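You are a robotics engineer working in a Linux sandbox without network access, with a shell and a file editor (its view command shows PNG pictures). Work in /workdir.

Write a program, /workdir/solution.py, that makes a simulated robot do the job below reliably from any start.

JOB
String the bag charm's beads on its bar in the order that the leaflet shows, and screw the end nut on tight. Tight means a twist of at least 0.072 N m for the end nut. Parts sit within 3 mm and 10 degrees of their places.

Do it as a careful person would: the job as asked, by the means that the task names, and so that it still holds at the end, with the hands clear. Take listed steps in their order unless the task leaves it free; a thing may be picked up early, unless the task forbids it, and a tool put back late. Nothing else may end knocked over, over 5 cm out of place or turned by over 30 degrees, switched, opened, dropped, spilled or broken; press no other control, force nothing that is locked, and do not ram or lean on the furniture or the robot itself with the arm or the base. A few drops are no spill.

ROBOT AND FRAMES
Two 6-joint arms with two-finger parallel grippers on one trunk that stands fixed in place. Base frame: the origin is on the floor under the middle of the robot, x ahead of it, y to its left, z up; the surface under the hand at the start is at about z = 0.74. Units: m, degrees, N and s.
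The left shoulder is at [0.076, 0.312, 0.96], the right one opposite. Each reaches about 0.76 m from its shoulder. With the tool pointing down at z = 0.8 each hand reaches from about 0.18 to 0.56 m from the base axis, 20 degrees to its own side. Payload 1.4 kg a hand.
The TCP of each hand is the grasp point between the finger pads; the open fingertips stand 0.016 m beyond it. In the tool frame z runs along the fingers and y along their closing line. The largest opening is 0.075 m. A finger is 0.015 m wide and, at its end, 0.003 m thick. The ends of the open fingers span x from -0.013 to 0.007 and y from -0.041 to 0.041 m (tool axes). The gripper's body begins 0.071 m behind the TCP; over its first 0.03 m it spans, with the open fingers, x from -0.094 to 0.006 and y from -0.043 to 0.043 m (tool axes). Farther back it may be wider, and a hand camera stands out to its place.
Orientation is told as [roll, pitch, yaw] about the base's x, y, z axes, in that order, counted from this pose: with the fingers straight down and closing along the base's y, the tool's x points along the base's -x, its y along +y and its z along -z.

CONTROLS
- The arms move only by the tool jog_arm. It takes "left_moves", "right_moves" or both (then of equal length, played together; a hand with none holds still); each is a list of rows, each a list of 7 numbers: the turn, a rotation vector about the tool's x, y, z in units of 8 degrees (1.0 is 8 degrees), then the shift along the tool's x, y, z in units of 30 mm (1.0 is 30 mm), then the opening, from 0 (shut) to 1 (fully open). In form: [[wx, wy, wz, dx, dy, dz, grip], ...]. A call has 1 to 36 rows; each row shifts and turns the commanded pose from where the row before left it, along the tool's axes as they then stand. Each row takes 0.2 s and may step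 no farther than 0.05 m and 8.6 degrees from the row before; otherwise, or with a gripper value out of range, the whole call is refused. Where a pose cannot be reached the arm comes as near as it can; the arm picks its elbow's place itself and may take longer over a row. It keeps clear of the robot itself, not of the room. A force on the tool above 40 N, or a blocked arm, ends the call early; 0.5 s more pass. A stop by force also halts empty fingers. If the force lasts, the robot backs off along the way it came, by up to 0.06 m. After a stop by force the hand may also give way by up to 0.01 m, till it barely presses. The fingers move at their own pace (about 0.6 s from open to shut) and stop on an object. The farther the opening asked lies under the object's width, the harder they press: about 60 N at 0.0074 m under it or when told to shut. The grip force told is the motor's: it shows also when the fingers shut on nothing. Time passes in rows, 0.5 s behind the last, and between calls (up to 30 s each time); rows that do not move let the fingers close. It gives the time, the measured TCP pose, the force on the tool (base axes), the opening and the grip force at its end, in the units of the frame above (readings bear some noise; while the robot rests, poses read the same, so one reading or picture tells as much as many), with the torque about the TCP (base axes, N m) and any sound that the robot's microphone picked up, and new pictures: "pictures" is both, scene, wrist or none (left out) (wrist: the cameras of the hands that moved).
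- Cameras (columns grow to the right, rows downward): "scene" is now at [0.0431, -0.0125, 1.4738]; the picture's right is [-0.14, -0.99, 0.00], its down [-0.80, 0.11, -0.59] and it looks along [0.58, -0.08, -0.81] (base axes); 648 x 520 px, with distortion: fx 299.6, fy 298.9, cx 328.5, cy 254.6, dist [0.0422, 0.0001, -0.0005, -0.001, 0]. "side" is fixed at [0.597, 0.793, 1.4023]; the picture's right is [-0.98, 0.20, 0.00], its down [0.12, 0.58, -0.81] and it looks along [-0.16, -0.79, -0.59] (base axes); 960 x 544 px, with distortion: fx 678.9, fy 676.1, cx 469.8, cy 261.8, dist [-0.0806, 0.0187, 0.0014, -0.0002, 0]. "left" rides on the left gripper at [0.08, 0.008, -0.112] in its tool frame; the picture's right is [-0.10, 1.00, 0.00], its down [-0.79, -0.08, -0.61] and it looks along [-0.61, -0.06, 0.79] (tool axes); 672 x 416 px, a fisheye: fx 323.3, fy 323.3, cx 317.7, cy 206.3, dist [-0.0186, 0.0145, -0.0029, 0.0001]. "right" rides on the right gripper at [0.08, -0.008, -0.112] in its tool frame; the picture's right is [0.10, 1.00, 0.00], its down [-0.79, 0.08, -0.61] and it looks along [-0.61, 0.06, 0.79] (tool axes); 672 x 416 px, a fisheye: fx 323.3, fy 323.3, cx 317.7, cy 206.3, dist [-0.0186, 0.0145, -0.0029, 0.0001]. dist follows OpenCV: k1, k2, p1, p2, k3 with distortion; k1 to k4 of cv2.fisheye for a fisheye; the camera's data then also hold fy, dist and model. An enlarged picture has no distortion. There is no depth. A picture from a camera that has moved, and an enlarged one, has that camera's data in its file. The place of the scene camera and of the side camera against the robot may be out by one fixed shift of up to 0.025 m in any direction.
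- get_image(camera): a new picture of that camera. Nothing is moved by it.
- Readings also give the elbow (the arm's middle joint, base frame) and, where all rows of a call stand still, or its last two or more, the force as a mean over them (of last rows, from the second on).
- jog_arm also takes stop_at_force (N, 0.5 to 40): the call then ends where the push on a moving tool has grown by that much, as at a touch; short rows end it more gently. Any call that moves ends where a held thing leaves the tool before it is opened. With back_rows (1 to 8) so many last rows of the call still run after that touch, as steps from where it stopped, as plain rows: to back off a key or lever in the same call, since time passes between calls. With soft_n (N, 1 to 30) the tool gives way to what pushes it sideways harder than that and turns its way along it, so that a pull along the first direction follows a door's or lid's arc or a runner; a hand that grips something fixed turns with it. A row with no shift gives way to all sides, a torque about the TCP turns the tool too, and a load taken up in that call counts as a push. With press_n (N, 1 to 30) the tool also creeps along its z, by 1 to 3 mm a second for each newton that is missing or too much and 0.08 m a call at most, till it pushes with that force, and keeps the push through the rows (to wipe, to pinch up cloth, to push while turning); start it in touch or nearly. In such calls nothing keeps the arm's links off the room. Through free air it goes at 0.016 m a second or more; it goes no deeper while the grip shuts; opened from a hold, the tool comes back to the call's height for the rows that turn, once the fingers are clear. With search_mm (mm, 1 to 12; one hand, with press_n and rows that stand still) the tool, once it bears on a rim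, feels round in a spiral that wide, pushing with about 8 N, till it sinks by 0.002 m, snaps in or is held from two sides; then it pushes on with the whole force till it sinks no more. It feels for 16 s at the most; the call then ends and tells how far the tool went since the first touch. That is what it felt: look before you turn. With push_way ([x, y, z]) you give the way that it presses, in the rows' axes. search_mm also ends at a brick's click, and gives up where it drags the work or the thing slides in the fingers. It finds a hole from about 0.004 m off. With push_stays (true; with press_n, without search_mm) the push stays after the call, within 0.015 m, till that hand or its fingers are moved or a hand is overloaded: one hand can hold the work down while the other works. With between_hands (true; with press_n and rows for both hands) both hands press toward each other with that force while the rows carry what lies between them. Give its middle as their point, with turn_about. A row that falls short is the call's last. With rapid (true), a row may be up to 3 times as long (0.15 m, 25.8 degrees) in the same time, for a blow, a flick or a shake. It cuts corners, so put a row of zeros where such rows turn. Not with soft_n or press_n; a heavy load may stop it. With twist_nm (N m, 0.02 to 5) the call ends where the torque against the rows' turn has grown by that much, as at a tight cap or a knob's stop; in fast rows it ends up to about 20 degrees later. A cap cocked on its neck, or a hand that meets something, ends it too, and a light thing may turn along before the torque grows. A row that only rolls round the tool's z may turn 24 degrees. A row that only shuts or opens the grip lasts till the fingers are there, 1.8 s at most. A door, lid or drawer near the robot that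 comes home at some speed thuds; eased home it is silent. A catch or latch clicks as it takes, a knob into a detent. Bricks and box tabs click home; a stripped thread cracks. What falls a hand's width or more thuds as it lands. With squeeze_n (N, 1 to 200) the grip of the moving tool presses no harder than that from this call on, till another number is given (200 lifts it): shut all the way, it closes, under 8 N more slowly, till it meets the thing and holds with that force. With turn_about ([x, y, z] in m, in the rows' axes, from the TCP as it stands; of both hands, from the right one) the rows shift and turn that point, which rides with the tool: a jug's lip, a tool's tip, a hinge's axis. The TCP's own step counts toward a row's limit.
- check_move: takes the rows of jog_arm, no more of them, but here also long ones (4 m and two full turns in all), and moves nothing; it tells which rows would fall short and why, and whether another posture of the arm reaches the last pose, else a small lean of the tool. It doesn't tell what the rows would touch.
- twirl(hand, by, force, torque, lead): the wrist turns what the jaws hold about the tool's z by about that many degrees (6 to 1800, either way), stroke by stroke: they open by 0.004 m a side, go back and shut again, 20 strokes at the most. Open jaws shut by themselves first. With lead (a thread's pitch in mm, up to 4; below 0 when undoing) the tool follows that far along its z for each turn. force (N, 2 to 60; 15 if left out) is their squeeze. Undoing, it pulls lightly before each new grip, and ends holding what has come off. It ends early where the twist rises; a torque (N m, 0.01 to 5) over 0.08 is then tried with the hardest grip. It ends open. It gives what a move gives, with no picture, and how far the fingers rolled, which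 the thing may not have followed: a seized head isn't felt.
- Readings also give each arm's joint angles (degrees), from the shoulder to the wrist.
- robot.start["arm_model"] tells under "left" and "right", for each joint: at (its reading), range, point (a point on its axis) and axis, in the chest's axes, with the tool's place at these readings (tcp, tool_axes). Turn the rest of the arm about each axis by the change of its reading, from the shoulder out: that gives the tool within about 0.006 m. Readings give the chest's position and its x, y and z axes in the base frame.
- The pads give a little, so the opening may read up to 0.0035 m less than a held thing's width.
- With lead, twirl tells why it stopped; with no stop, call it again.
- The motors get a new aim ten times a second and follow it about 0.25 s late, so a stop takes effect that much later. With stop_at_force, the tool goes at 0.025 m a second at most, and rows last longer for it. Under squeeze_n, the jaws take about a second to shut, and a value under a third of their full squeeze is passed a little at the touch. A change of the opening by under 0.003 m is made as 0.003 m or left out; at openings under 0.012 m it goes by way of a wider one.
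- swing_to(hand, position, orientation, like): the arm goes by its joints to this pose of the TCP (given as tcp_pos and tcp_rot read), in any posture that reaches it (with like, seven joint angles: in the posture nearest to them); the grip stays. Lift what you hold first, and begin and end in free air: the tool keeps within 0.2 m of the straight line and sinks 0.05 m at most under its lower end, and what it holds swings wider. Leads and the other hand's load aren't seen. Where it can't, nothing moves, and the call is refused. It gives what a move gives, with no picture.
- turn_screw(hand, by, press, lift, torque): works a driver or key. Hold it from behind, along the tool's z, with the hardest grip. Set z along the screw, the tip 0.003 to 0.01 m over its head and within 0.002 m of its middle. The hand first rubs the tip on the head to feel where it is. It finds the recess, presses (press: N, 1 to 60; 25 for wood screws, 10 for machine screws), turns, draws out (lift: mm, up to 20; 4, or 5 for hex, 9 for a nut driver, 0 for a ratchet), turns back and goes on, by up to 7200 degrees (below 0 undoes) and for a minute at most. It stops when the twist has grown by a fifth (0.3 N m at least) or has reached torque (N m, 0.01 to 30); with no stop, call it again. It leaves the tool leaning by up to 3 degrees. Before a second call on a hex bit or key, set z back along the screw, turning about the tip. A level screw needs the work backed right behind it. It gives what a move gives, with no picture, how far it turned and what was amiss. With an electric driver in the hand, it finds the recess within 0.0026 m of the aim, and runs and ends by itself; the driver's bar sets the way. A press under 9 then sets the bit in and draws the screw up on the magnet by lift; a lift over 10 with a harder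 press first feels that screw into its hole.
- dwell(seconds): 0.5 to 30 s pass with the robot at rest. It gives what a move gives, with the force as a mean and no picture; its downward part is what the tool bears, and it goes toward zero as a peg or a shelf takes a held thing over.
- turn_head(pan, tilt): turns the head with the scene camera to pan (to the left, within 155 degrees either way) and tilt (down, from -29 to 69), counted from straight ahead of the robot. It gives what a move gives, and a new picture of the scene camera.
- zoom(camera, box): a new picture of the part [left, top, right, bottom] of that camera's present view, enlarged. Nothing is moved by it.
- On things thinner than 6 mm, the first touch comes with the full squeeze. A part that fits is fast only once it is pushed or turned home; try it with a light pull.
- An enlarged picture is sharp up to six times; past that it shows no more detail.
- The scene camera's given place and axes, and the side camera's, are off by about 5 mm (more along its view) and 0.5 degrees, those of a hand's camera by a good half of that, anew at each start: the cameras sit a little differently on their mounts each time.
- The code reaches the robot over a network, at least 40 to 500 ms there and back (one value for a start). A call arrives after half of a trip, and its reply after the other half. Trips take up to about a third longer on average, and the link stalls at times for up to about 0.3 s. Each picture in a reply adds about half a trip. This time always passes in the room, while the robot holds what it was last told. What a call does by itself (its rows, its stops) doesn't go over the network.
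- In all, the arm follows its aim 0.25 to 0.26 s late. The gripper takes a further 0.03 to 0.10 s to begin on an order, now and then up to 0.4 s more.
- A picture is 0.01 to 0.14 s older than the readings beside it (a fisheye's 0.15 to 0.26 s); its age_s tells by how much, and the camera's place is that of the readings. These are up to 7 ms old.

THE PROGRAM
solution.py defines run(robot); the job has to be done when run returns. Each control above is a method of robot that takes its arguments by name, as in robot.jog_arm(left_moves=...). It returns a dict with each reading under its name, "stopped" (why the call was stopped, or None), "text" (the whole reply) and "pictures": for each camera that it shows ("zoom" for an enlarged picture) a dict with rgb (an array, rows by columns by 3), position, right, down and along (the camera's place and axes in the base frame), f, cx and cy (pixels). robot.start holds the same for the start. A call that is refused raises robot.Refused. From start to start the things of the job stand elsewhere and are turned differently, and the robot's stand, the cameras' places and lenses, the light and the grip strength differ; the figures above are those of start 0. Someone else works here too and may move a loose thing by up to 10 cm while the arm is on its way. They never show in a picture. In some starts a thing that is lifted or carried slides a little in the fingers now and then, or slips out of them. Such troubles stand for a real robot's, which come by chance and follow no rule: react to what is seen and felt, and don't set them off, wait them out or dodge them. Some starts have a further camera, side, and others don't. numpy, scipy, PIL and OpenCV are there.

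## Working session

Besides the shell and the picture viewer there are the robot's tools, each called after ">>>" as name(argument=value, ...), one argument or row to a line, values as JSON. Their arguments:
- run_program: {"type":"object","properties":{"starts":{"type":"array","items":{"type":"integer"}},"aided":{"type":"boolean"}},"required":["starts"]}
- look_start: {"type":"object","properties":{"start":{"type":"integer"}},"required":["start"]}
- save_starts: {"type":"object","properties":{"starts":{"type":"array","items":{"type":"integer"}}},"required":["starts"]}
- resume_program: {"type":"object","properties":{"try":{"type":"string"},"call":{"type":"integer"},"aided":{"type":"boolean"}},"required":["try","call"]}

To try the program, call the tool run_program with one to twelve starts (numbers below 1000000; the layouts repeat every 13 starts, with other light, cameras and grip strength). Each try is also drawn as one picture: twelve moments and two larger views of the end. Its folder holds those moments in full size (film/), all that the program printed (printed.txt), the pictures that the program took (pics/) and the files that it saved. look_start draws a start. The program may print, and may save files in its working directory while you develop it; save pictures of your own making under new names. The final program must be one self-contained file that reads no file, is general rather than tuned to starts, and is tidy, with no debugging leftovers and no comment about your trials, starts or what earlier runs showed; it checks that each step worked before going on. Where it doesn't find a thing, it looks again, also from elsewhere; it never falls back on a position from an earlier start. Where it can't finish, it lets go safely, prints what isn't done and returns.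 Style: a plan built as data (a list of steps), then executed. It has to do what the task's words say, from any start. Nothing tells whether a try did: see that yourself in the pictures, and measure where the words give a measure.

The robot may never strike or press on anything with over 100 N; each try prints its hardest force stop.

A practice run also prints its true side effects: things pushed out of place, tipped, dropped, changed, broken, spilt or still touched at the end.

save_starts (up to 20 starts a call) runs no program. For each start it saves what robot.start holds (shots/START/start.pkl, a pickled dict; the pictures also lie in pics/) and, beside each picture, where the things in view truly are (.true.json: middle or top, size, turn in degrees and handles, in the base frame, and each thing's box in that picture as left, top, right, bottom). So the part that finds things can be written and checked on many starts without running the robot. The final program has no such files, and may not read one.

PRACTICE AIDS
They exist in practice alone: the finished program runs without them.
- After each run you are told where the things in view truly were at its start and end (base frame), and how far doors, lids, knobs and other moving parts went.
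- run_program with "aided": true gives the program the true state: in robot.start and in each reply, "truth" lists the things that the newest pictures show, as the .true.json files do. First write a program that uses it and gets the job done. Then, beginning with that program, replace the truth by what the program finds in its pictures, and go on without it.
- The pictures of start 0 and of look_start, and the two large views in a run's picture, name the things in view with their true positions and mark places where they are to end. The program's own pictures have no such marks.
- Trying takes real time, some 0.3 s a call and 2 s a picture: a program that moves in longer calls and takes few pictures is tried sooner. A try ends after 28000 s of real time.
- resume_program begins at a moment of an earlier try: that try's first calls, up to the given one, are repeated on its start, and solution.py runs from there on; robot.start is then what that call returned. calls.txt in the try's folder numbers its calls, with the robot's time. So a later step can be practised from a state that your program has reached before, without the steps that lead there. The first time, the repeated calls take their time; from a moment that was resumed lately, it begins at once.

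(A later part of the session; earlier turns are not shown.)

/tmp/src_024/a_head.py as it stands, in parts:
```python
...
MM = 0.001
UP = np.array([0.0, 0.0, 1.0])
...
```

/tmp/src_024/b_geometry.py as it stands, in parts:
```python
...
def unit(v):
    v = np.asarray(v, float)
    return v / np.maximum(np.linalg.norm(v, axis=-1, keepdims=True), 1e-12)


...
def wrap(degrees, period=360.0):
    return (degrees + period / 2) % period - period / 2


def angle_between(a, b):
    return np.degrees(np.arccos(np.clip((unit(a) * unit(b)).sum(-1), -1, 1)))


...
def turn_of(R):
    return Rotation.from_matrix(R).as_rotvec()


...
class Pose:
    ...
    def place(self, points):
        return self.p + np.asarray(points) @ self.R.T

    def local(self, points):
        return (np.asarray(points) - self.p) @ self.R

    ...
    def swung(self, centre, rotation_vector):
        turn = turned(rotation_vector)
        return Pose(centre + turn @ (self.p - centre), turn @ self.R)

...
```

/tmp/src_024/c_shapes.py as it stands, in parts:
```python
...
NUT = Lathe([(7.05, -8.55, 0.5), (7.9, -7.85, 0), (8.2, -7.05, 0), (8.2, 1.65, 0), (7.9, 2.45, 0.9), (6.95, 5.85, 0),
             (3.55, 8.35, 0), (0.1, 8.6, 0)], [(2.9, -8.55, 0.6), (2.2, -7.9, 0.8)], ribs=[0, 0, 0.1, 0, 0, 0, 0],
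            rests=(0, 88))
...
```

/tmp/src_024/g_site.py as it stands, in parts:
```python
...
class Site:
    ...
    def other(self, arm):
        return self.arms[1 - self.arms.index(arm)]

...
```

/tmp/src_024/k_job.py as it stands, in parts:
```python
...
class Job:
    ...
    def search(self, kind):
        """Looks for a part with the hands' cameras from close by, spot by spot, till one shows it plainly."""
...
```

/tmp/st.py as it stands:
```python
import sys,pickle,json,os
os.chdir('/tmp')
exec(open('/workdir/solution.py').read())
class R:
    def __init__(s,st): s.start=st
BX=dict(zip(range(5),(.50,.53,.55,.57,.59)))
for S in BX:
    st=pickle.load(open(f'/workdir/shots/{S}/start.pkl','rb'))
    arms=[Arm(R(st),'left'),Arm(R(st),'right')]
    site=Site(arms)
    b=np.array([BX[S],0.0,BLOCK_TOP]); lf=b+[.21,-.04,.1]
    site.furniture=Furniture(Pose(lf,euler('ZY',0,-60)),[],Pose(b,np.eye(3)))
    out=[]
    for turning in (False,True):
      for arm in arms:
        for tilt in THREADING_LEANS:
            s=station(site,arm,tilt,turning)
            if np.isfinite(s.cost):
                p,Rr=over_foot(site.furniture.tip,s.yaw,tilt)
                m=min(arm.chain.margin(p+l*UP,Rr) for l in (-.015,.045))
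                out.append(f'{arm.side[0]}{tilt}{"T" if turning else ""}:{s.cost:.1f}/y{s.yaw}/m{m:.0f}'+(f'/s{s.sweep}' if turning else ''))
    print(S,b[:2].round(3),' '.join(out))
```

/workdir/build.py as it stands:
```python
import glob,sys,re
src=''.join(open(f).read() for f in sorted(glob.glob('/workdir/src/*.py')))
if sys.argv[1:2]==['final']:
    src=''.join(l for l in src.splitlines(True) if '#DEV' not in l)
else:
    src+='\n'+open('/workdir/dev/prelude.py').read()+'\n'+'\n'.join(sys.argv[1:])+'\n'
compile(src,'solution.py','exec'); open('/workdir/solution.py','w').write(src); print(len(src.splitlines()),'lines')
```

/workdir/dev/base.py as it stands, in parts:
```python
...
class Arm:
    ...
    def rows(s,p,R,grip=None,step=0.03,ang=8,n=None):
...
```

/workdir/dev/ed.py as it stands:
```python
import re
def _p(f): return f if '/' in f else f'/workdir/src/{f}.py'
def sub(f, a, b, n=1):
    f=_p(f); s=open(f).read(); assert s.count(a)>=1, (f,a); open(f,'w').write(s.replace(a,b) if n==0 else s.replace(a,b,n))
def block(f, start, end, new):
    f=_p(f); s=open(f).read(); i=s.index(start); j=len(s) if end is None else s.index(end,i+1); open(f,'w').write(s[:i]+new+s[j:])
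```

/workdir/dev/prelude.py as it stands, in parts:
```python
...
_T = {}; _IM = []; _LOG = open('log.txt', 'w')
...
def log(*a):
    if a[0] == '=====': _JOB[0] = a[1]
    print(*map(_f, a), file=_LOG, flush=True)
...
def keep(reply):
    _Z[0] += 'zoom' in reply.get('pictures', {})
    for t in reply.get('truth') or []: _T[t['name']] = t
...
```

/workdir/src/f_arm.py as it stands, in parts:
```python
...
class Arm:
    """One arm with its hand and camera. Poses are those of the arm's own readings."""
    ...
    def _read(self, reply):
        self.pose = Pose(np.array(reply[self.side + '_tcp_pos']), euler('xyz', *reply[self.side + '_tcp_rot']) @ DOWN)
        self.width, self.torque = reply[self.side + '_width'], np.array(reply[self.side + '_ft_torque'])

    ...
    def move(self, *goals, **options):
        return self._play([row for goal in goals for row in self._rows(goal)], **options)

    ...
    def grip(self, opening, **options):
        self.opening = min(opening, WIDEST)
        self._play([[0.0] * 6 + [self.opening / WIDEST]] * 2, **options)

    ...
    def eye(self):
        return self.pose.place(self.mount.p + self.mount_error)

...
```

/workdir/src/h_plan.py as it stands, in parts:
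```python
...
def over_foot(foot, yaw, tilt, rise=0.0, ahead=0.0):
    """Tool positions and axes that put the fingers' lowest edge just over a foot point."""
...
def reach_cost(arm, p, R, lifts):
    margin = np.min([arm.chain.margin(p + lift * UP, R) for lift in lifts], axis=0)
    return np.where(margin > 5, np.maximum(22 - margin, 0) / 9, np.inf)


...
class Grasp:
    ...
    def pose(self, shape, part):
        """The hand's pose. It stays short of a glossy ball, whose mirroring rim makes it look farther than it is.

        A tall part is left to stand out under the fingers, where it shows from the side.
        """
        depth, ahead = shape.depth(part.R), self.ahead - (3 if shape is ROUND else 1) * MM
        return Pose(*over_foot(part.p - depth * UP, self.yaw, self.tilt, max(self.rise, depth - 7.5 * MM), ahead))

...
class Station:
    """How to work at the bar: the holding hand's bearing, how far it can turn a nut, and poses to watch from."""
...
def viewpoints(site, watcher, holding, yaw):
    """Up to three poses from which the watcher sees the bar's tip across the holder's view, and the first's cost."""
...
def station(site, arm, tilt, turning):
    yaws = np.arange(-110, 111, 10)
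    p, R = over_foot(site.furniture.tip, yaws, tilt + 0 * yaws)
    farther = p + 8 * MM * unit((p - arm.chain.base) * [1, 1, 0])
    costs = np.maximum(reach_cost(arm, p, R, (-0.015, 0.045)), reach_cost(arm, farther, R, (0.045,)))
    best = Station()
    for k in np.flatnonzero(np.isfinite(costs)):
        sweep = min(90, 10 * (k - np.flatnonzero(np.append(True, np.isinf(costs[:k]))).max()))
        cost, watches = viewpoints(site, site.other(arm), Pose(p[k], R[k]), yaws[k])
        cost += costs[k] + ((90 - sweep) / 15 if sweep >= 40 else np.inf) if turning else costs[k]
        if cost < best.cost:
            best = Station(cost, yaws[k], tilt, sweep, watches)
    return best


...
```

```bash
cd /workdir && python - <<'E'
exec(open('/workdir/dev/ed.py').read())
sub('h_plan','reach_cost(arm, farther, R, (0,))','reach_cost(arm, farther, R, (0.045,))')
E
python build.py; python /tmp/st.py | cut -c1-330; grep -n "def attempt" -A16 src/j_bar.py
```

```text
2050 lines
0 [0.5 0. ] l30:1.4/y-50/m27 l35:1.3/y-70/m29 l40:1.3/y-80/m31 l45:1.3/y-90/m27 r30:1.4/y20/m27 r35:1.3/y10/m36 r40:1.3/y10/m46 r45:1.3/y10/m54 l30T:3.8/y-10/m24/s60 l35T:2.4/y0/m30/s80 l40T:1.6/y0/m40/s90 l45T:1.4/y0/m49/s90 r30T:3.8/y60/m23/s60 r35T:2.0/y70/m30/s80 r40T:1.3/y70/m39/s90 r45T:1.3/y70/m48/s90
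1 [0.5 0. ] l35:1.3/y-40/m28 l40:1.3/y-60/m33 l45:1.3/y-70/m36 r35:1.3/y20/m27 r40:1.3/y10/m36 r45:1.3/y10/m46 l35T:4.5/y-10/m23/s50 l40T:3.3/y0/m30/s70 l45T:2.1/y10/m31/s90 r35T:4.2/y50/m25/s50 r40T:2.2/y70/m26/s80 r45T:1.3/y70/m36/s90
2 [0.6 0. ] l35:2.5/y-30/m18 l40:1.3/y-50/m29 l45:1.3/y-60/m35 r35:2.5/y30/m18 r40:1.3/y20/m32 r45:1.3/y20/m43 l40T:4.3/y-10/m28/s50 l45T:3.2/y0/m33/s70 r40T:3.8/y60/m23/s60 r45T:2.1/y70/m26/s80
3 [0.6 0. ] l40:1.8/y-30/m23 l45:1.3/y-50/m32 r40:1.8/y30/m23 r45:1.3/y20/m35 l40T:6.6/y-10/m17/s40 l45T:4.4/y-10/m31/s50 r40T:5.9/y50/m18/s40 r45T:3.6/y60/m25/s60
4 [0.6 0. ] l45:1.3/y-30/m28 r45:1.3/y30/m28 l45T:5.8/y-10/m22/s40 r45T:5.4/y50/m21/s40
125:    def attempt(self, work, height=HOVER):
126-        """Does some work at the tip; after trouble the part goes straight back up and is watched from elsewhere."""
127-        for watch in self.place.watches:
128-            self.hover(height)
129-            above = self.holder.aim.p[2]
130-            try:
131-                self.sight_tip()
132-                self.bring_watcher(watch)
133-                return work()
134-            except Trouble as trouble:
135-                log('!-', trouble)  #DEV
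136-                self.holder.shift(max(above - self.holder.aim.p[2], 0) * UP, 2.5 * MM)
137-                if isinstance(trouble, (Askew, Lost)) or watch is self.place.watches[-1]:
138-                    raise
139-
140-    def blinkers(self):
141-        return [self.watcher.pose.place(corners) for corners in self.watcher.fingers()]
```

```bash
cd /workdir && python - <<'E'
exec(open('/workdir/dev/ed.py').read())
block('h_plan','def station(','class Bench','''def station(site, arm, tilt, turning):
    """The best station for an arm that leans by tilt, with reach to spare for the errors of its readings."""
    yaws = np.arange(-110, 111, 10)
    p, R = over_foot(site.furniture.tip, yaws, tilt + 0 * yaws)
    costs = reach_cost(arm, p, R, (-0.015, 0.045))
    stretched = reach_cost(arm, p + 8 * MM * unit((p - arm.chain.base) * [1, 1, 0]), R, (0.045,))
    best = Station()
    for k in np.flatnonzero(np.isfinite(costs + stretched)):
        sweep = min(90, 10 * (k - np.flatnonzero(np.append(True, np.isinf(costs[:k]))).max()))
        cost, watches = viewpoints(site, site.other(arm), Pose(p[k], R[k]), yaws[k])
        cost += max(costs[k], stretched[k])
        if turning:
            cost += (90 - sweep) / 15 if sweep >= 40 else np.inf
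        if cost < best.cost:
            best = Station(cost, yaws[k], tilt, sweep, watches)
    return best


''')
E
python build.py; python /tmp/st.py | cut -c1-330 | sed -n '1p;3p'
```

```text
2053 lines
0 [0.5 0. ] l30:1.4/y-50/m27 l35:1.3/y-70/m29 l40:1.3/y-80/m31 l45:1.3/y-90/m27 r30:1.4/y20/m27 r35:1.3/y10/m36 r40:1.3/y10/m46 r45:1.3/y10/m54 l30T:3.1/y-10/m24/s70 l35T:1.7/y0/m30/s90 l40T:1.6/y0/m40/s90 l45T:1.4/y0/m49/s90 r30T:3.2/y60/m23/s70 r35T:1.3/y70/m30/s90 r40T:1.3/y70/m39/s90 r45T:1.3/y60/m54/s90
2 [0.6 0. ] l35:2.5/y-30/m18 l40:1.3/y-50/m29 l45:1.3/y-60/m35 r35:2.5/y30/m18 r40:1.3/y20/m32 r45:1.3/y20/m43 l40T:3.6/y-10/m28/s60 l45T:2.5/y0/m33/s80 r35T:6.5/y50/m13/s40 r40T:3.1/y60/m23/s70 r45T:2.1/y70/m26/s80
```

>>> run_program(
  starts=[52,53,54,55,56,57,58,59],
  aided=true,
)

```text
start 52: the program ran to its end; ended at 1064 s after 671 calls; force stops 0; side effects: none; picture: runs/026_start52/film.png
truly, at the start (base frame, m): gold spacer bead middle [0.56, 0.209, 0.757], turned -131.0 degrees; teal round bead middle [0.568, -0.19, 0.76], turned 21.0 degrees; white hexagon bead middle [0.528, -0.19, 0.759], turned -69.0 degrees; pink melon bead middle [0.551, 0.113, 0.762], turned 86.0 degrees; yellow cube bead middle [0.581, 0.294, 0.748], turned 105.0 degrees; purple round bead middle [0.484, 0.22, 0.76], turned 172.0 degrees; black spacer bead middle [0.471, -0.129, 0.745], turned -89.0 degrees; end nut middle [0.482, -0.178, 0.76], turned -144.0 degrees; green hexagon bead middle [0.512, 0.125, 0.759], turned -90.0 degrees; bead board middle [0.54, 0.175, 0.749], turned -90.0 degrees; charm bar middle [0.55, 0.005, 0.819], turned -90.0 degrees; beading block middle [0.55, 0.005, 0.756], turned -90.0 degrees
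truly, at the end (base frame, m): gold spacer bead middle [0.55, 0.005, 0.781], turned -164.0 degrees; teal round bead middle [0.55, 0.005, 0.794], turned 30.0 degrees; white hexagon bead middle [0.55, 0.006, 0.81], turned -71.0 degrees; pink melon bead middle [0.55, 0.006, 0.828], turned 39.0 degrees; yellow cube bead middle [0.551, 0.005, 0.847], turned 80.0 degrees; purple round bead middle [0.55, 0.005, 0.863], turned 122.0 degrees; black spacer bead middle [0.55, 0.005, 0.877], turned 76.0 degrees; end nut middle [0.55, 0.005, 0.89], turned 26.0 degrees; bead board middle [0.54, 0.175, 0.749], turned -90.0 degrees; bead board middle [0.54, -0.167, 0.749], turned -91.0 degrees; green hexagon bead middle [0.512, 0.125, 0.759], turned -90.0 degrees
The charm is finished.

start 53: the program ran to its end; ended at 1658 s after 855 calls; force stops 0; side effects: none; picture: runs/026_start53/film.png
truly, at the start (base frame, m): gold spacer bead middle [0.542, 0.15, 0.757], turned 75.0 degrees; teal round bead middle [0.624, -0.177, 0.749], turned -33.0 degrees; white hexagon bead middle [0.592, -0.086, 0.749], turned 101.0 degrees; pink melon bead middle [0.525, 0.25, 0.762], turned 155.0 degrees; yellow cube bead middle [0.474, 0.27, 0.76], turned 86.0 degrees; purple round bead middle [0.577, 0.137, 0.76], turned -70.0 degrees; black spacer bead middle [0.469, -0.185, 0.747], turned 91.0 degrees; end nut middle [0.487, -0.021, 0.748], turned -117.0 degrees
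truly, at the end (base frame, m): gold spacer bead middle [0.549, 0.055, 0.781], turned 29.0 degrees; teal round bead middle [0.55, 0.055, 0.794], turned -88.0 degrees; white hexagon bead middle [0.55, 0.056, 0.81], turned 31.0 degrees; pink melon bead middle [0.551, 0.056, 0.828], turned 97.0 degrees; yellow cube bead middle [0.55, 0.055, 0.847], turned -33.0 degrees; purple round bead middle [0.55, 0.056, 0.863], turned -169.0 degrees; black spacer bead middle [0.55, 0.055, 0.877], turned 0.0 degrees; end nut middle [0.55, 0.055, 0.89], turned -88.0 degrees; bead board middle [0.529, -0.143, 0.749], turned -80.0 degrees; bead board middle [0.526, 0.204, 0.749], turned -90.0 degrees; green hexagon bead middle [0.498, 0.154, 0.759], turned -90.0 degrees; red round bead middle [0.552, -0.113, 0.76], turned -80.0 degrees
Trying to string the black spacer bead: no hand can take the black spacer bead where it lies.
Trying to start the end nut: the end nut is not where it was seen.
The charm is finished.

start 54: the program ran to its end; ended at 1178 s after 714 calls; force stops 0; side effects: none; picture: runs/026_start54/film.png
truly, at the start (base frame, m): gold spacer bead middle [0.553, 0.285, 0.757], turned 126.0 degrees; teal round bead middle [0.427, 0.01, 0.748], turned 35.0 degrees; white hexagon bead middle [0.555, -0.175, 0.747], turned -42.0 degrees; pink melon bead middle [0.583, 0.327, 0.762], turned 2.0 degrees; yellow cube bead middle [0.555, 0.222, 0.76], turned 40.0 degrees; purple round bead middle [0.468, 0.225, 0.748], turned -147.0 degrees; black spacer bead middle [0.511, 0.042, 0.745], turned 87.0 degrees; end nut middle [0.643, -0.067, 0.748], turned -97.0 degrees
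truly, at the end (base frame, m): gold spacer bead middle [0.55, 0.106, 0.781], turned 53.0 degrees; teal round bead middle [0.55, 0.106, 0.794], turned -37.0 degrees; white hexagon bead middle [0.55, 0.105, 0.81], turned -66.0 degrees; pink melon bead middle [0.55, 0.105, 0.828], turned -96.0 degrees; yellow cube bead middle [0.55, 0.105, 0.847], turned -42.0 degrees; purple round bead middle [0.55, 0.105, 0.863], turned 93.0 degrees; black spacer bead middle [0.55, 0.105, 0.877], turned 56.0 degrees; end nut middle [0.55, 0.105, 0.89], turned 107.0 degrees; bead board middle [0.54, -0.065, 0.749], turned -90.0 degrees; bead board middle [0.542, 0.275, 0.749], turned -93.0 degrees; green hexagon bead middle [0.512, 0.227, 0.759], turned -93.0 degrees
The charm is finished.

start 55: the program ran to its end; ended at 1628 s after 848 calls; force stops 0; side effects: none; picture: runs/026_start55/film.png
truly, at the start (base frame, m): gold spacer bead middle [0.524, 0.202, 0.757], turned 150.0 degrees; teal round bead middle [0.526, -0.25, 0.76], turned -66.0 degrees; white hexagon bead middle [0.49, -0.125, 0.747], turned -81.0 degrees; pink melon bead middle [0.544, 0.153, 0.762], turned -90.0 degrees; yellow cube bead middle [0.485, 0.2, 0.76], turned 99.0 degrees; purple round bead middle [0.643, 0.211, 0.748], turned -105.0 degrees; black spacer bead middle [0.589, -0.234, 0.757], turned -15.0 degrees; end nut middle [0.52, -0.29, 0.76], turned 160.0 degrees; bead board middle [0.54, -0.215, 0.749], turned -90.0 degrees
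truly, at the end (base frame, m): gold spacer bead middle [0.551, -0.045, 0.781], turned 109.0 degrees; teal round bead middle [0.55, -0.045, 0.794], turned -47.0 degrees; white hexagon bead middle [0.55, -0.045, 0.81], turned 178.0 degrees; pink melon bead middle [0.55, -0.045, 0.828], turned -145.0 degrees; yellow cube bead middle [0.55, -0.045, 0.847], turned 77.0 degrees; purple round bead middle [0.55, -0.045, 0.863], turned 166.0 degrees; black spacer bead middle [0.55, -0.045, 0.877], turned -61.0 degrees; end nut middle [0.55, -0.045, 0.89], turned -49.0 degrees; bead board middle [0.516, 0.128, 0.749], turned -89.0 degrees; bead board middle [0.543, -0.216, 0.749], turned -92.0 degrees; green hexagon bead middle [0.489, 0.078, 0.759], turned -89.0 degrees
The charm is finished.

start 56: the program ran to its end; ended at 1578 s after 878 calls; force stops 0; side effects: none; picture: runs/026_start56/film.png
truly, at the start (base frame, m): gold spacer bead middle [0.597, 0.261, 0.747], turned -171.0 degrees; teal round bead middle [0.626, -0.115, 0.749], turned 118.0 degrees; white hexagon bead middle [0.503, 0.051, 0.759], turned 29.0 degrees; pink melon bead middle [0.525, 0.341, 0.762], turned -32.0 degrees; yellow cube bead middle [0.59, 0.327, 0.76], turned -180.0 degrees; purple round bead middle [0.584, 0.414, 0.76], turned -174.0 degrees; black spacer bead middle [0.471, -0.031, 0.745], turned 2.0 degrees; end nut middle [0.468, -0.097, 0.748], turned 150.0 degrees; green hexagon bead middle [0.514, 0.285, 0.759], turned -82.0 degrees; charm bar middle [0.55, 0.155, 0.819], turned -90.0 degrees; bead board middle [0.535, 0.338, 0.749], turned -82.0 degrees; beading block middle [0.55, 0.155, 0.756], turned -90.0 degrees; red round bead middle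 [0.568, 0.01, 0.76], turned -90.0 degrees
truly, at the end (base frame, m): gold spacer bead middle [0.55, 0.155, 0.781], turned 105.0 degrees; teal round bead middle [0.55, 0.155, 0.794], turned 129.0 degrees; white hexagon bead middle [0.55, 0.155, 0.81], turned -41.0 degrees; pink melon bead middle [0.55, 0.155, 0.828], turned -100.0 degrees; yellow cube bead middle [0.551, 0.156, 0.847], turned 65.0 degrees; purple round bead middle [0.55, 0.155, 0.863], turned 84.0 degrees; black spacer bead middle [0.551, 0.155, 0.877], turned -88.0 degrees; end nut middle [0.55, 0.155, 0.89], turned -85.0 degrees; bead board middle [0.53, 0.34, 0.749], turned -83.0 degrees; green hexagon bead middle [0.509, 0.287, 0.759], turned -83.0 degrees; bead board middle [0.54, -0.015, 0.749], turned -90.0 degrees
Trying to string the gold spacer bead: the gold spacer bead is not where it was seen.
Trying to string the gold spacer bead: the gold spacer bead is not where it was seen.
Trying to start the end nut: the right arm stopped in row 32 (right hand): the held thing left the tool.
The charm is finished.

start 57: the program ran to its end; ended at 1407 s after 913 calls; force stops 0; side effects: none; picture: runs/026_start57/film.png
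truly, at the start (base frame, m): gold spacer bead middle [0.485, 0.196, 0.757], turned 14.0 degrees; teal round bead middle [0.49, -0.222, 0.76], turned -9.0 degrees; white hexagon bead middle [0.505, -0.076, 0.759], turned 61.0 degrees; pink melon bead middle [0.592, 0.187, 0.762], turned -70.0 degrees; yellow cube bead middle [0.567, 0.28, 0.748], turned -1.0 degrees; purple round bead middle [0.415, 0.145, 0.749], turned 25.0 degrees; black spacer bead middle [0.482, -0.17, 0.757], turned -174.0 degrees; end nut middle [0.597, -0.247, 0.749], turned -107.0 degrees; green hexagon bead middle [0.512, 0.125, 0.759], turned -90.0 degrees; bead board middle [0.54, 0.175, 0.749], turned -90.0 degrees; charm bar middle [0.55, 0.005, 0.819], turned -90.0 degrees; beading block middle [0.55, 0.005, 0.756], turned -90.0 degrees
truly, at the end (base frame, m): gold spacer bead middle [0.55, 0.005, 0.781], turned -9.0 degrees; teal round bead middle [0.55, 0.005, 0.794], turned -15.0 degrees; white hexagon bead middle [0.55, 0.005, 0.81], turned 52.0 degrees; pink melon bead middle [0.551, 0.005, 0.828], turned -95.0 degrees; yellow cube bead middle [0.551, 0.005, 0.847], turned 103.0 degrees; purple round bead middle [0.55, 0.005, 0.863], turned 17.0 degrees; black spacer bead middle [0.55, 0.005, 0.877], turned 125.0 degrees; end nut middle [0.55, 0.005, 0.89], turned 119.0 degrees; bead board middle [0.54, 0.175, 0.749], turned -90.0 degrees; green hexagon bead middle [0.512, 0.125, 0.759], turned -90.0 degrees; bead board middle [0.542, -0.151, 0.749], turned -102.0 degrees
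The charm is finished.

start 58: the program ran to its end; ended at 1254 s after 711 calls; force stops 0; side effects: none; picture: runs/026_start58/film.png
truly, at the start (base frame, m): gold spacer bead middle [0.531, 0.233, 0.757], turned -130.0 degrees; teal round bead middle [0.523, -0.306, 0.749], turned 95.0 degrees; white hexagon bead middle [0.489, -0.186, 0.759], turned 80.0 degrees; pink melon bead middle [0.523, 0.164, 0.762], turned 73.0 degrees; yellow cube bead middle [0.467, 0.085, 0.748], turned -102.0 degrees; purple round bead middle [0.617, 0.305, 0.749], turned 48.0 degrees; black spacer bead middle [0.498, -0.087, 0.757], turned -7.0 degrees; end nut middle [0.579, -0.09, 0.76], turned 115.0 degrees; bead board middle [0.531, -0.167, 0.749], turned -92.0 degrees; red round bead middle [0.56, -0.143, 0.76], turned -92.0 degrees; charm bar middle [0.55, 0.005, 0.819], turned -90.0 degrees; beading block middle [0.55, 0.005, 0.756], turned -90.0 degrees; green hexagon bead middle [0.51, 0.121, 0.759], turned -91.0 degrees
truly, at the end (base frame, m): gold spacer bead middle [0.551, 0.005, 0.781], turned -169.0 degrees; teal round bead middle [0.55, 0.005, 0.794], turned 35.0 degrees; white hexagon bead middle [0.55, 0.005, 0.81], turned 94.0 degrees; pink melon bead middle [0.55, 0.005, 0.828], turned 1.0 degrees; yellow cube bead middle [0.55, 0.004, 0.847], turned -115.0 degrees; purple round bead middle [0.55, 0.005, 0.863], turned -152.0 degrees; black spacer bead middle [0.55, 0.006, 0.877], turned 149.0 degrees; end nut middle [0.55, 0.005, 0.89], turned 112.0 degrees; bead board middle [0.531, -0.167, 0.749], turned -92.0 degrees; bead board middle [0.539, 0.171, 0.749], turned -91.0 degrees; green hexagon bead middle [0.51,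 0.121, 0.759], turned -91.0 degrees
Trying to string the pink melon bead: the pink melon bead is not where it was seen.
The charm is finished.

start 59: the program ran to its end; ended at 1249 s after 702 calls; force stops 0; side effects: none; picture: runs/026_start59/film.png
truly, at the start (base frame, m): gold spacer bead middle [0.609, 0.068, 0.747], turned -166.0 degrees; teal round bead middle [0.495, -0.255, 0.76], turned 89.0 degrees; white hexagon bead middle [0.443, -0.155, 0.75], turned -117.0 degrees; pink melon bead middle [0.514, 0.199, 0.762], turned 20.0 degrees; yellow cube bead middle [0.548, 0.128, 0.76], turned -67.0 degrees; purple round bead middle [0.422, 0.184, 0.749], turned 68.0 degrees; black spacer bead middle [0.526, -0.173, 0.757], turned 176.0 degrees; end nut middle [0.496, -0.216, 0.76], turned -7.0 degrees; bead board middle [0.531, -0.239, 0.749], turned -95.0 degrees
truly, at the end (base frame, m): gold spacer bead middle [0.55, -0.044, 0.781], turned 132.0 degrees; teal round bead middle [0.55, -0.045, 0.794], turned 101.0 degrees; white hexagon bead middle [0.551, -0.045, 0.81], turned -140.0 degrees; pink melon bead middle [0.55, -0.045, 0.828], turned -7.0 degrees; yellow cube bead middle [0.551, -0.045, 0.847], turned -101.0 degrees; purple round bead middle [0.55, -0.045, 0.863], turned 18.0 degrees; black spacer bead middle [0.55, -0.045, 0.877], turned 109.0 degrees; end nut middle [0.55, -0.045, 0.89], turned 3.0 degrees; bead board middle [0.531, -0.239, 0.749], turned -95.0 degrees; bead board middle [0.538, 0.125, 0.749], turned -91.0 degrees; red round bead middle [0.561, -0.216, 0.76], turned -95.0 degrees; green hexagon bead middle [0.51, 0.076, 0.759], turned -91.0 degrees
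The charm is finished.
```

```bash
cd /workdir && cat > /tmp/yw.py <<'E'
import glob,re,sys
for f in sorted(glob.glob(f'/workdir/runs/{sys.argv[1]}_*/log.txt')):
    L=open(f).read().split('===== nut')[-1].split('\n'); rows=[]; prev=None; pt=0; tot=0
    for l in L:
        m=re.search(r'now T\[\d+, -?\d+, (\d+)\]\|(\d+) yaw (\S+) (\S+) (\S+)',l)
        if m: cur=[int(m[1])]+[float(m[k]) for k in (3,4,5)]
        if l.startswith(' stroke'):
            w=l.split(); t=float(w[1]); hand=(t-pt)*360; pt=t
            if prev:
                d=[-((a-b+180)%360-180) for a,b in zip(cur[1:],prev[1:])]; tot+=d[0]
                rows.append(f"{hand:.0f}>{d[0]:.0f}/{d[1]:.0f}/{d[2]:.0f}:{w[2]}{'*' if w[3]=='True' else ''}{w[-1]}")
            prev=cur
    print(f.split('/')[-2],len(rows),f'hand {pt:.2f} nut {tot/360:.2f}');print('   ',' '.join(rows[2:5]),'...',' '.join(rows[-int(sys.argv[2]):]))
E
python /tmp/yw.py 026 12; grep -c REACH runs/026_*/log.txt | tr '\n' ' '; grep -h "^!-" runs/026_*/log.txt
```

```text
026_start52 39 hand 7.08 nut 6.45
    72>71/-0/-0:0.05g4.2 29>30/-0/-0:0.03g4.1 72>70/1/-0:0.06g4.0 ... 72>72/-0/-0:0.01g0.8 72>71/1/-0:0.06g0.8 65>64/-0/-1:-0.01*g0.8 29>29/22/1:0.07g0.7 72>74/21/-0:0.06g0.8 72>55/-0/-0:0.06g0.6 43>34/-2/-2:-0.03*g0.6 29>4/4/3:0.22g0.9 32>13/-1/-1:0.05g1.0 18>19/10/-0:0.08*g1.0 32>1/1/1:0.25g1.0 29>-0/-0/-0:0.21g0.8
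026_start53 38 hand 7.15 nut 6.53
    79>81/-0/-0:0.04g3.7 32>30/2/-0:0g3.9 79>80/-0/-0:0.06g3.8 ... 83>81/81/-0:0.05g0.4 11>7/-3/-3:-0.07*g0.8 29>13/3/4:0.16g1.1 32>29/6/-1:0.06g1.1 18>16/-1/-1:0.03*g1.1 29>28/3/1:0.07g0.8 4>-3/-3/-3:-0.12*g0.8 29>18/3/3:0.06g0.8 83>80/2/-0:0.08g0.8 25>20/-0/-3:-0.05*g0.8 29>14/3/4:0.23g0.8 32>-0/1/-0:0.26g0.8
026_start54 35 hand 7.13 nut 6.56
    79>81/-0/-0:-0.01g3.6 32>27/-0/-0:0.09g3.6 79>84/-0/-0:0.04g3.5 ... 83>82/50/-0:0.02g0.7 83>82/68/-0:-0.01g0.5 83>81/82/-0:0.05g0.7 83>80/79/-0:0.08g0.7 79>77/57/-0:0.07g0.6 79>75/75/-2:-0.02*g0.6 29>22/3/2:0.08g1.1 18>16/-0/-1:0*g1.1 29>21/2/2:0.08g1.1 18>15/-1/-2:0*g0.9 29>1/1/2:0.25g0.8 32>-0/-0/-0:0.23g0.8
026_start55 53 hand 8.08 nut 6.55
    79>81/-0/-0:0.02g3.7 32>29/-1/-0:0.04g3.7 79>81/-0/-0:0.04g3.4 ... 0>-4/-3/-3:-0.02*g0.2 29>3/3/3:0.05g0.2 4>-3/-3/-3:-0.14*g0.2 32>4/4/3:0.21g0.2 29>-0/-1/-0:0.1g0.2 4>-3/-3/-3:-0.04*g0.2 29>3/3/3:0.08g0.2 4>-3/-3/-3:-0.13*g0.2 29>3/4/3:0.13g0.2 4>-3/-4/-3:-0.09*g0.2 29>3/3/3:0.16g0.2 29>-0/1/-0:0.24g0.2
026_start56 36 hand 6.69 nut 6.32
    79>84/-0/-0:0.02g3.7 32>29/1/1:-0.01g3.7 83>82/-1/-1:0.01g3.5 ... 83>83/4/-0:0.05g0.5 83>82/22/-0:0.02g0.4 14>13/-2/-1:-0.03*g0.4 29>4/3/3:0.16g0.4 29>29/2/-1:0.07g0.4 18>15/-3/-2:-0.01*g0.5 29>29/4/2:0.02g0.4 14>14/-2/-1:-0.06*g0.4 32>29/3/1:0.02g0.4 11>5/-3/-3:-0.13*g0.4 29>30/8/3:0.14g0.3 32>1/1/1:0.24g0.3
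026_start57 57 hand 7.65 nut 6.33
    72>73/-0/-0:0.06g3.9 32>29/2/1:0.06g3.7 72>68/-2/-2:0.03g3.5 ... 29>2/1/2:0.1g0.4 4>-2/-2/-2:-0.08*g0.2 29>2/2/2:0.05g0.3 4>-1/-1/-2:-0.06*g0.2 29>2/1/2:0.08g0.2 4>-2/-2/-2:-0.12*g0.2 29>2/3/2:0.06g0.2 7>3/-2/-2:-0.12*g0.2 32>2/2/2:0.05g0.2 4>-2/-3/-2:-0.03*g0.2 29>12/3/3:0.2g0.2 32>6/-0/-0:0.25g0.2
026_start58 35 hand 6.42 nut 5.95
    72>72/1/-0:0.05g3.7 32>30/-1/-0:0.01g3.7 72>70/-0/-0:0.02g3.5 ... 72>70/1/-0:0.06g0.7 72>72/1/-0:0.04g0.6 72>71/-0/-0:0.04g0.8 72>70/73/1:0.06g0.5 72>71/47/-1:0.07g0.9 72>70/2/-0:0g0.9 72>72/9/-0:0.01g1.0 18>6/-0/-0:-0.05*g0.1 29>12/1/-0:0.07g-0.0 4>4/-2/-1:-0.06*g-0.0 32>25/3/2:0.15g0.0 29>2/1/1:0.26g-0.0
026_start59 29 hand 6.35 nut 5.91
    79>81/1/-0:0g3.7 32>29/-0/-0:0.07g3.7 79>80/-1/-0:0.04g3.5 ... 83>79/-1/-1:0.02g1.4 79>80/61/1:0.06g1.2 83>81/1/-0:0.04g1.1 83>81/1/-0:0.05g0.9 83>79/-0/-0:0.07g0.8 79>80/-1/-0:0.02g0.7 83>79/1/-0:0.03g0.7 83>81/-0/-0:0.03g0.4 83>80/2/-0:0.05g0.4 54>54/-1/-1:0.03*g0.3 32>28/2/2:0.16g0.2 29>16/1/-0:0.26g0.2
runs/026_start52/log.txt:0 runs/026_start53/log.txt:0 runs/026_start54/log.txt:0 runs/026_start55/log.txt:0 runs/026_start56/log.txt:0 runs/026_start57/log.txt:0 runs/026_start58/log.txt:0 runs/026_start59/log.txt:0 
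```

```bash
cd /workdir && for s in 59 58 56; do tail -9 runs/026_start$s/calls.txt | tr '\n' ';'; echo; grep " grasp" runs/026_start$s/log.txt | tail -1; grep " stroke" runs/026_start$s/log.txt | head -1; done; grep -h "stop:" runs/026_start5[39]/log.txt | sort | uniq -c | cut -c1-250
```

```text
694 1236.4 s jog_arm;695 1236.6 s zoom;696 1238.2 s jog_arm;697 1240.1 s jog_arm;698 1240.2 s get_image;699 1241.6 s jog_arm;700 1242.7 s jog_arm;701 1244.7 s jog_arm;702 1249.0 s jog_arm;
 grasp right -6 45 0 0 -1.24 True
 stroke 0.25 0.03 False 90.01 [ 0.   0.   0.  -0.9  1.  -3.4] w15.2 g4.2
703 1239.5 s jog_arm;704 1239.7 s zoom;705 1242.1 s jog_arm;706 1244.2 s jog_arm;707 1244.4 s get_image;708 1245.7 s jog_arm;709 1246.8 s jog_arm;710 1248.8 s jog_arm;711 1253.5 s jog_arm;
 grasp right 24 45 0 0 -1.37 True
 stroke 0.22 0.01 False 80.02 [ 0.   0.   0.  -4.6  2.9 -1.5] w15.1 g4.2
870 1565.2 s jog_arm;871 1565.3 s zoom;872 1567.5 s jog_arm;873 1569.3 s jog_arm;874 1569.5 s get_image;875 1570.7 s jog_arm;876 1571.8 s jog_arm;877 1573.8 s jog_arm;878 1577.9 s jog_arm;
 grasp left -48 40 0 0 -1.46 True
 stroke 0.25 0.02 False 90.05 [ 0.   0.   0.  -3.   3.2  1.3] w14.7 g4.0
      1   stop: stopped in row 2 (left hand): the torque grew by the amount asked; the commanded pose is now the measured one
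      1   stop: stopped in row 3 (left hand): the torque grew by the amount asked; the commanded pose is now the measured one
      1   stop: stopped in row 4 (left hand): the torque grew by the amount asked; the commanded pose is now the measured one
      1   stop: stopped in row 6 (left hand): the torque grew by the amount asked; the commanded pose is now the measured one
      1   stop: stopped in row 9 (right hand): the torque grew by the amount asked; the commanded pose is now the measured one
```

```bash
cd /workdir && cat > dev/exp12.py <<'E'
def run(robot):
    global _ROBOT
    _ROBOT = robot
    st = robot.start
    side = min(('left', 'right'), key=lambda s: -st[s + '_tcp_pos'][0])
    arm = Arm.__new__(Arm); arm.robot, arm.side = robot, side; arm._read(st); arm.aim = arm.pose; arm.opening = 0.044
    arm.lag = Pose(np.zeros(3), np.eye(3))
    tilt = angle_between(arm.pose.axis, -UP)
    seat = Pose(*over_foot(NUT.bottom * UP, 0.0, tilt, -3 * MM, -2 * MM)).local(np.zeros(3))
    begin = arm.aim.swung(arm.aim.place(seat), np.radians(38) * UP); now = [38.0]
    def swing(a, **o):
        parts = [*np.linspace(0, 1, int(abs(a - now[0]) / 7.5) + 2)[1:], 1, 1]
        arm.move(*[begin.swung(begin.place(seat), -np.radians(now[0] + p * (a - now[0])) * UP) for p in parts], **o); now[0] = a
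    def state():
        keep(robot.get_image(camera='scene'))
        return np.array([np.degrees(turn_of(begin.R @ arm.pose.R.T)[2]), -_T['end nut']['yaw'], -_T['black spacer bead']['yaw'], -_T.get('charm bar', {}).get('yaw', np.nan)])
    for k in range(12):
        swing(0); swing(8); t0 = arm.torque[2]; s00 = state(); arm.grip(0, squeeze_n=45); s0 = state(); row = [f'free {t0:.2f} shut {arm.torque[2]:.2f} w{arm.width / MM:.1f} {wrap(s0 - s00)[1]:.0f}']
        for a in 18, 28, 38, 48:
            swing(a); d = wrap(state() - s0); row.append(f'{d[0]:.0f}>{d[1]:.0f}/{d[2]:.0f}/{d[3]:.0f}:{arm.torque[2]:.2f}')
        arm.grip(0.044); d = wrap(state() - s0); row.append(f'open {d[0]:.0f}>{d[1]:.0f}/{d[3]:.0f}:{arm.torque[2]:.2f}')
        print(' '.join(row))
E
python build.py "$(cat dev/exp12.py)"
```

```text
2074 lines
```

>>> resume_program(
  try="026_start59",
  call=699,
  aided=true,
)

```text
start 59: the program ran to its end; ended at 1413 s after 180 calls; force stops 0; side effects: none; picture: runs/027_start59/film.png
truly, at the start (base frame, m): gold spacer bead middle [0.609, 0.068, 0.747], turned -166.0 degrees; teal round bead middle [0.495, -0.255, 0.76], turned 89.0 degrees; white hexagon bead middle [0.443, -0.155, 0.75], turned -117.0 degrees; pink melon bead middle [0.514, 0.199, 0.762], turned 20.0 degrees; yellow cube bead middle [0.548, 0.128, 0.76], turned -67.0 degrees; purple round bead middle [0.422, 0.184, 0.749], turned 68.0 degrees; black spacer bead middle [0.526, -0.173, 0.757], turned 176.0 degrees; end nut middle [0.496, -0.216, 0.76], turned -7.0 degrees; bead board middle [0.531, -0.239, 0.749], turned -95.0 degrees
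truly, at the end (base frame, m): gold spacer bead middle [0.55, -0.044, 0.781], turned 130.0 degrees; teal round bead middle [0.55, -0.045, 0.794], turned 99.0 degrees; white hexagon bead middle [0.549, -0.045, 0.81], turned -144.0 degrees; pink melon bead middle [0.549, -0.045, 0.828], turned -11.0 degrees; yellow cube bead middle [0.55, -0.045, 0.847], turned -107.0 degrees; purple round bead middle [0.55, -0.044, 0.863], turned -8.0 degrees; black spacer bead middle [0.55, -0.045, 0.877], turned -38.0 degrees; end nut middle [0.55, -0.045, 0.89], turned 164.0 degrees; charm bar middle [0.55, -0.045, 0.819], turned -91.0 degrees; beading block middle [0.55, -0.045, 0.756], turned -90.0 degrees; green hexagon bead middle [0.51, 0.076, 0.759], turned -91.0 degrees; red round bead middle [0.561, -0.216, 0.76], turned -95.0 degrees; bead board middle [0.538, 0.125, 0.749], turned -91.0 degrees; bead board middle [0.531, -0.239, 0.749], turned -95.0 degrees; bag charm leaflet middle [0.781, -0.111, 0.873], turned -82.0 degrees
free 0.03 shut 0.01 w15.1 -1 9>5/-2/0:0.09 19>15/5/0:0.07 29>25/12/0:0.09 39>35/20/0:0.13 open 39>34/-1:0.02
free 0.00 shut 0.04 w15.0 0 9>9/9/1:0.08 19>19/19/1:0.10 29>29/28/1:0.12 39>38/38/1:0.11 open 39>38/0:0.06
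free 0.00 shut 0.03 w15.0 0 9>9/9/2:0.11 19>19/18/2:0.11 29>28/28/1:0.14 39>38/38/1:0.12 open 39>37/0:0.07
free 0.01 shut 0.04 w14.7 0 10>9/1/1:0.05 19>19/2/1:0.06 29>29/11/1:0.10 39>39/20/1:0.11 open 39>38/0:0.11
free -0.01 shut 0.04 w14.7 0 10>10/6/1:0.10 19>20/13/0:0.11 29>29/22/0:0.11 39>40/31/0:0.16 open 39>39/0:0.04
free 0.12 shut 0.04 w15.0 0 10>10/1/0:0.05 19>14/1/1:0.18 29>14/2/1:0.18 39>14/2/1:0.13 open 39>12/-1:0.06
free 0.01 shut 0.01 w14.6 0 8>3/2/2:0.30 18>3/2/2:0.27 29>2/2/2:0.11 39>2/2/1:0.02 open 39>1/1:0.03
free 0.05 shut -0.01 w14.4 0 8>2/2/1:0.32 18>1/1/1:0.20 29>0/0/0:0.08 39>1/1/1:0.07 open 40>1/0:0.02
free 0.03 shut 0.02 w14.7 -1 8>2/1/1:0.33 18>2/1/1:0.24 29>0/0/0:0.09 39>1/1/1:0.08 open 39>0/0:0.09
free 0.02 shut 0.01 w14.8 0 8>2/2/2:0.29 18>2/2/2:0.27 29>1/2/2:0.10 39>1/2/2:0.15 open 39>0/0:0.06
free -0.01 shut 0.03 w14.8 0 8>2/2/2:0.24 18>2/2/2:0.26 29>0/1/1:0.07 39>1/2/2:0.14 open 39>0/1:0.05
free 0.03 shut 0.05 w14.4 1 8>1/2/1:0.30 19>0/1/1:0.10 29>0/1/0:0.12 39>0/1/1:0.16 open 39>0/0:0.06
```

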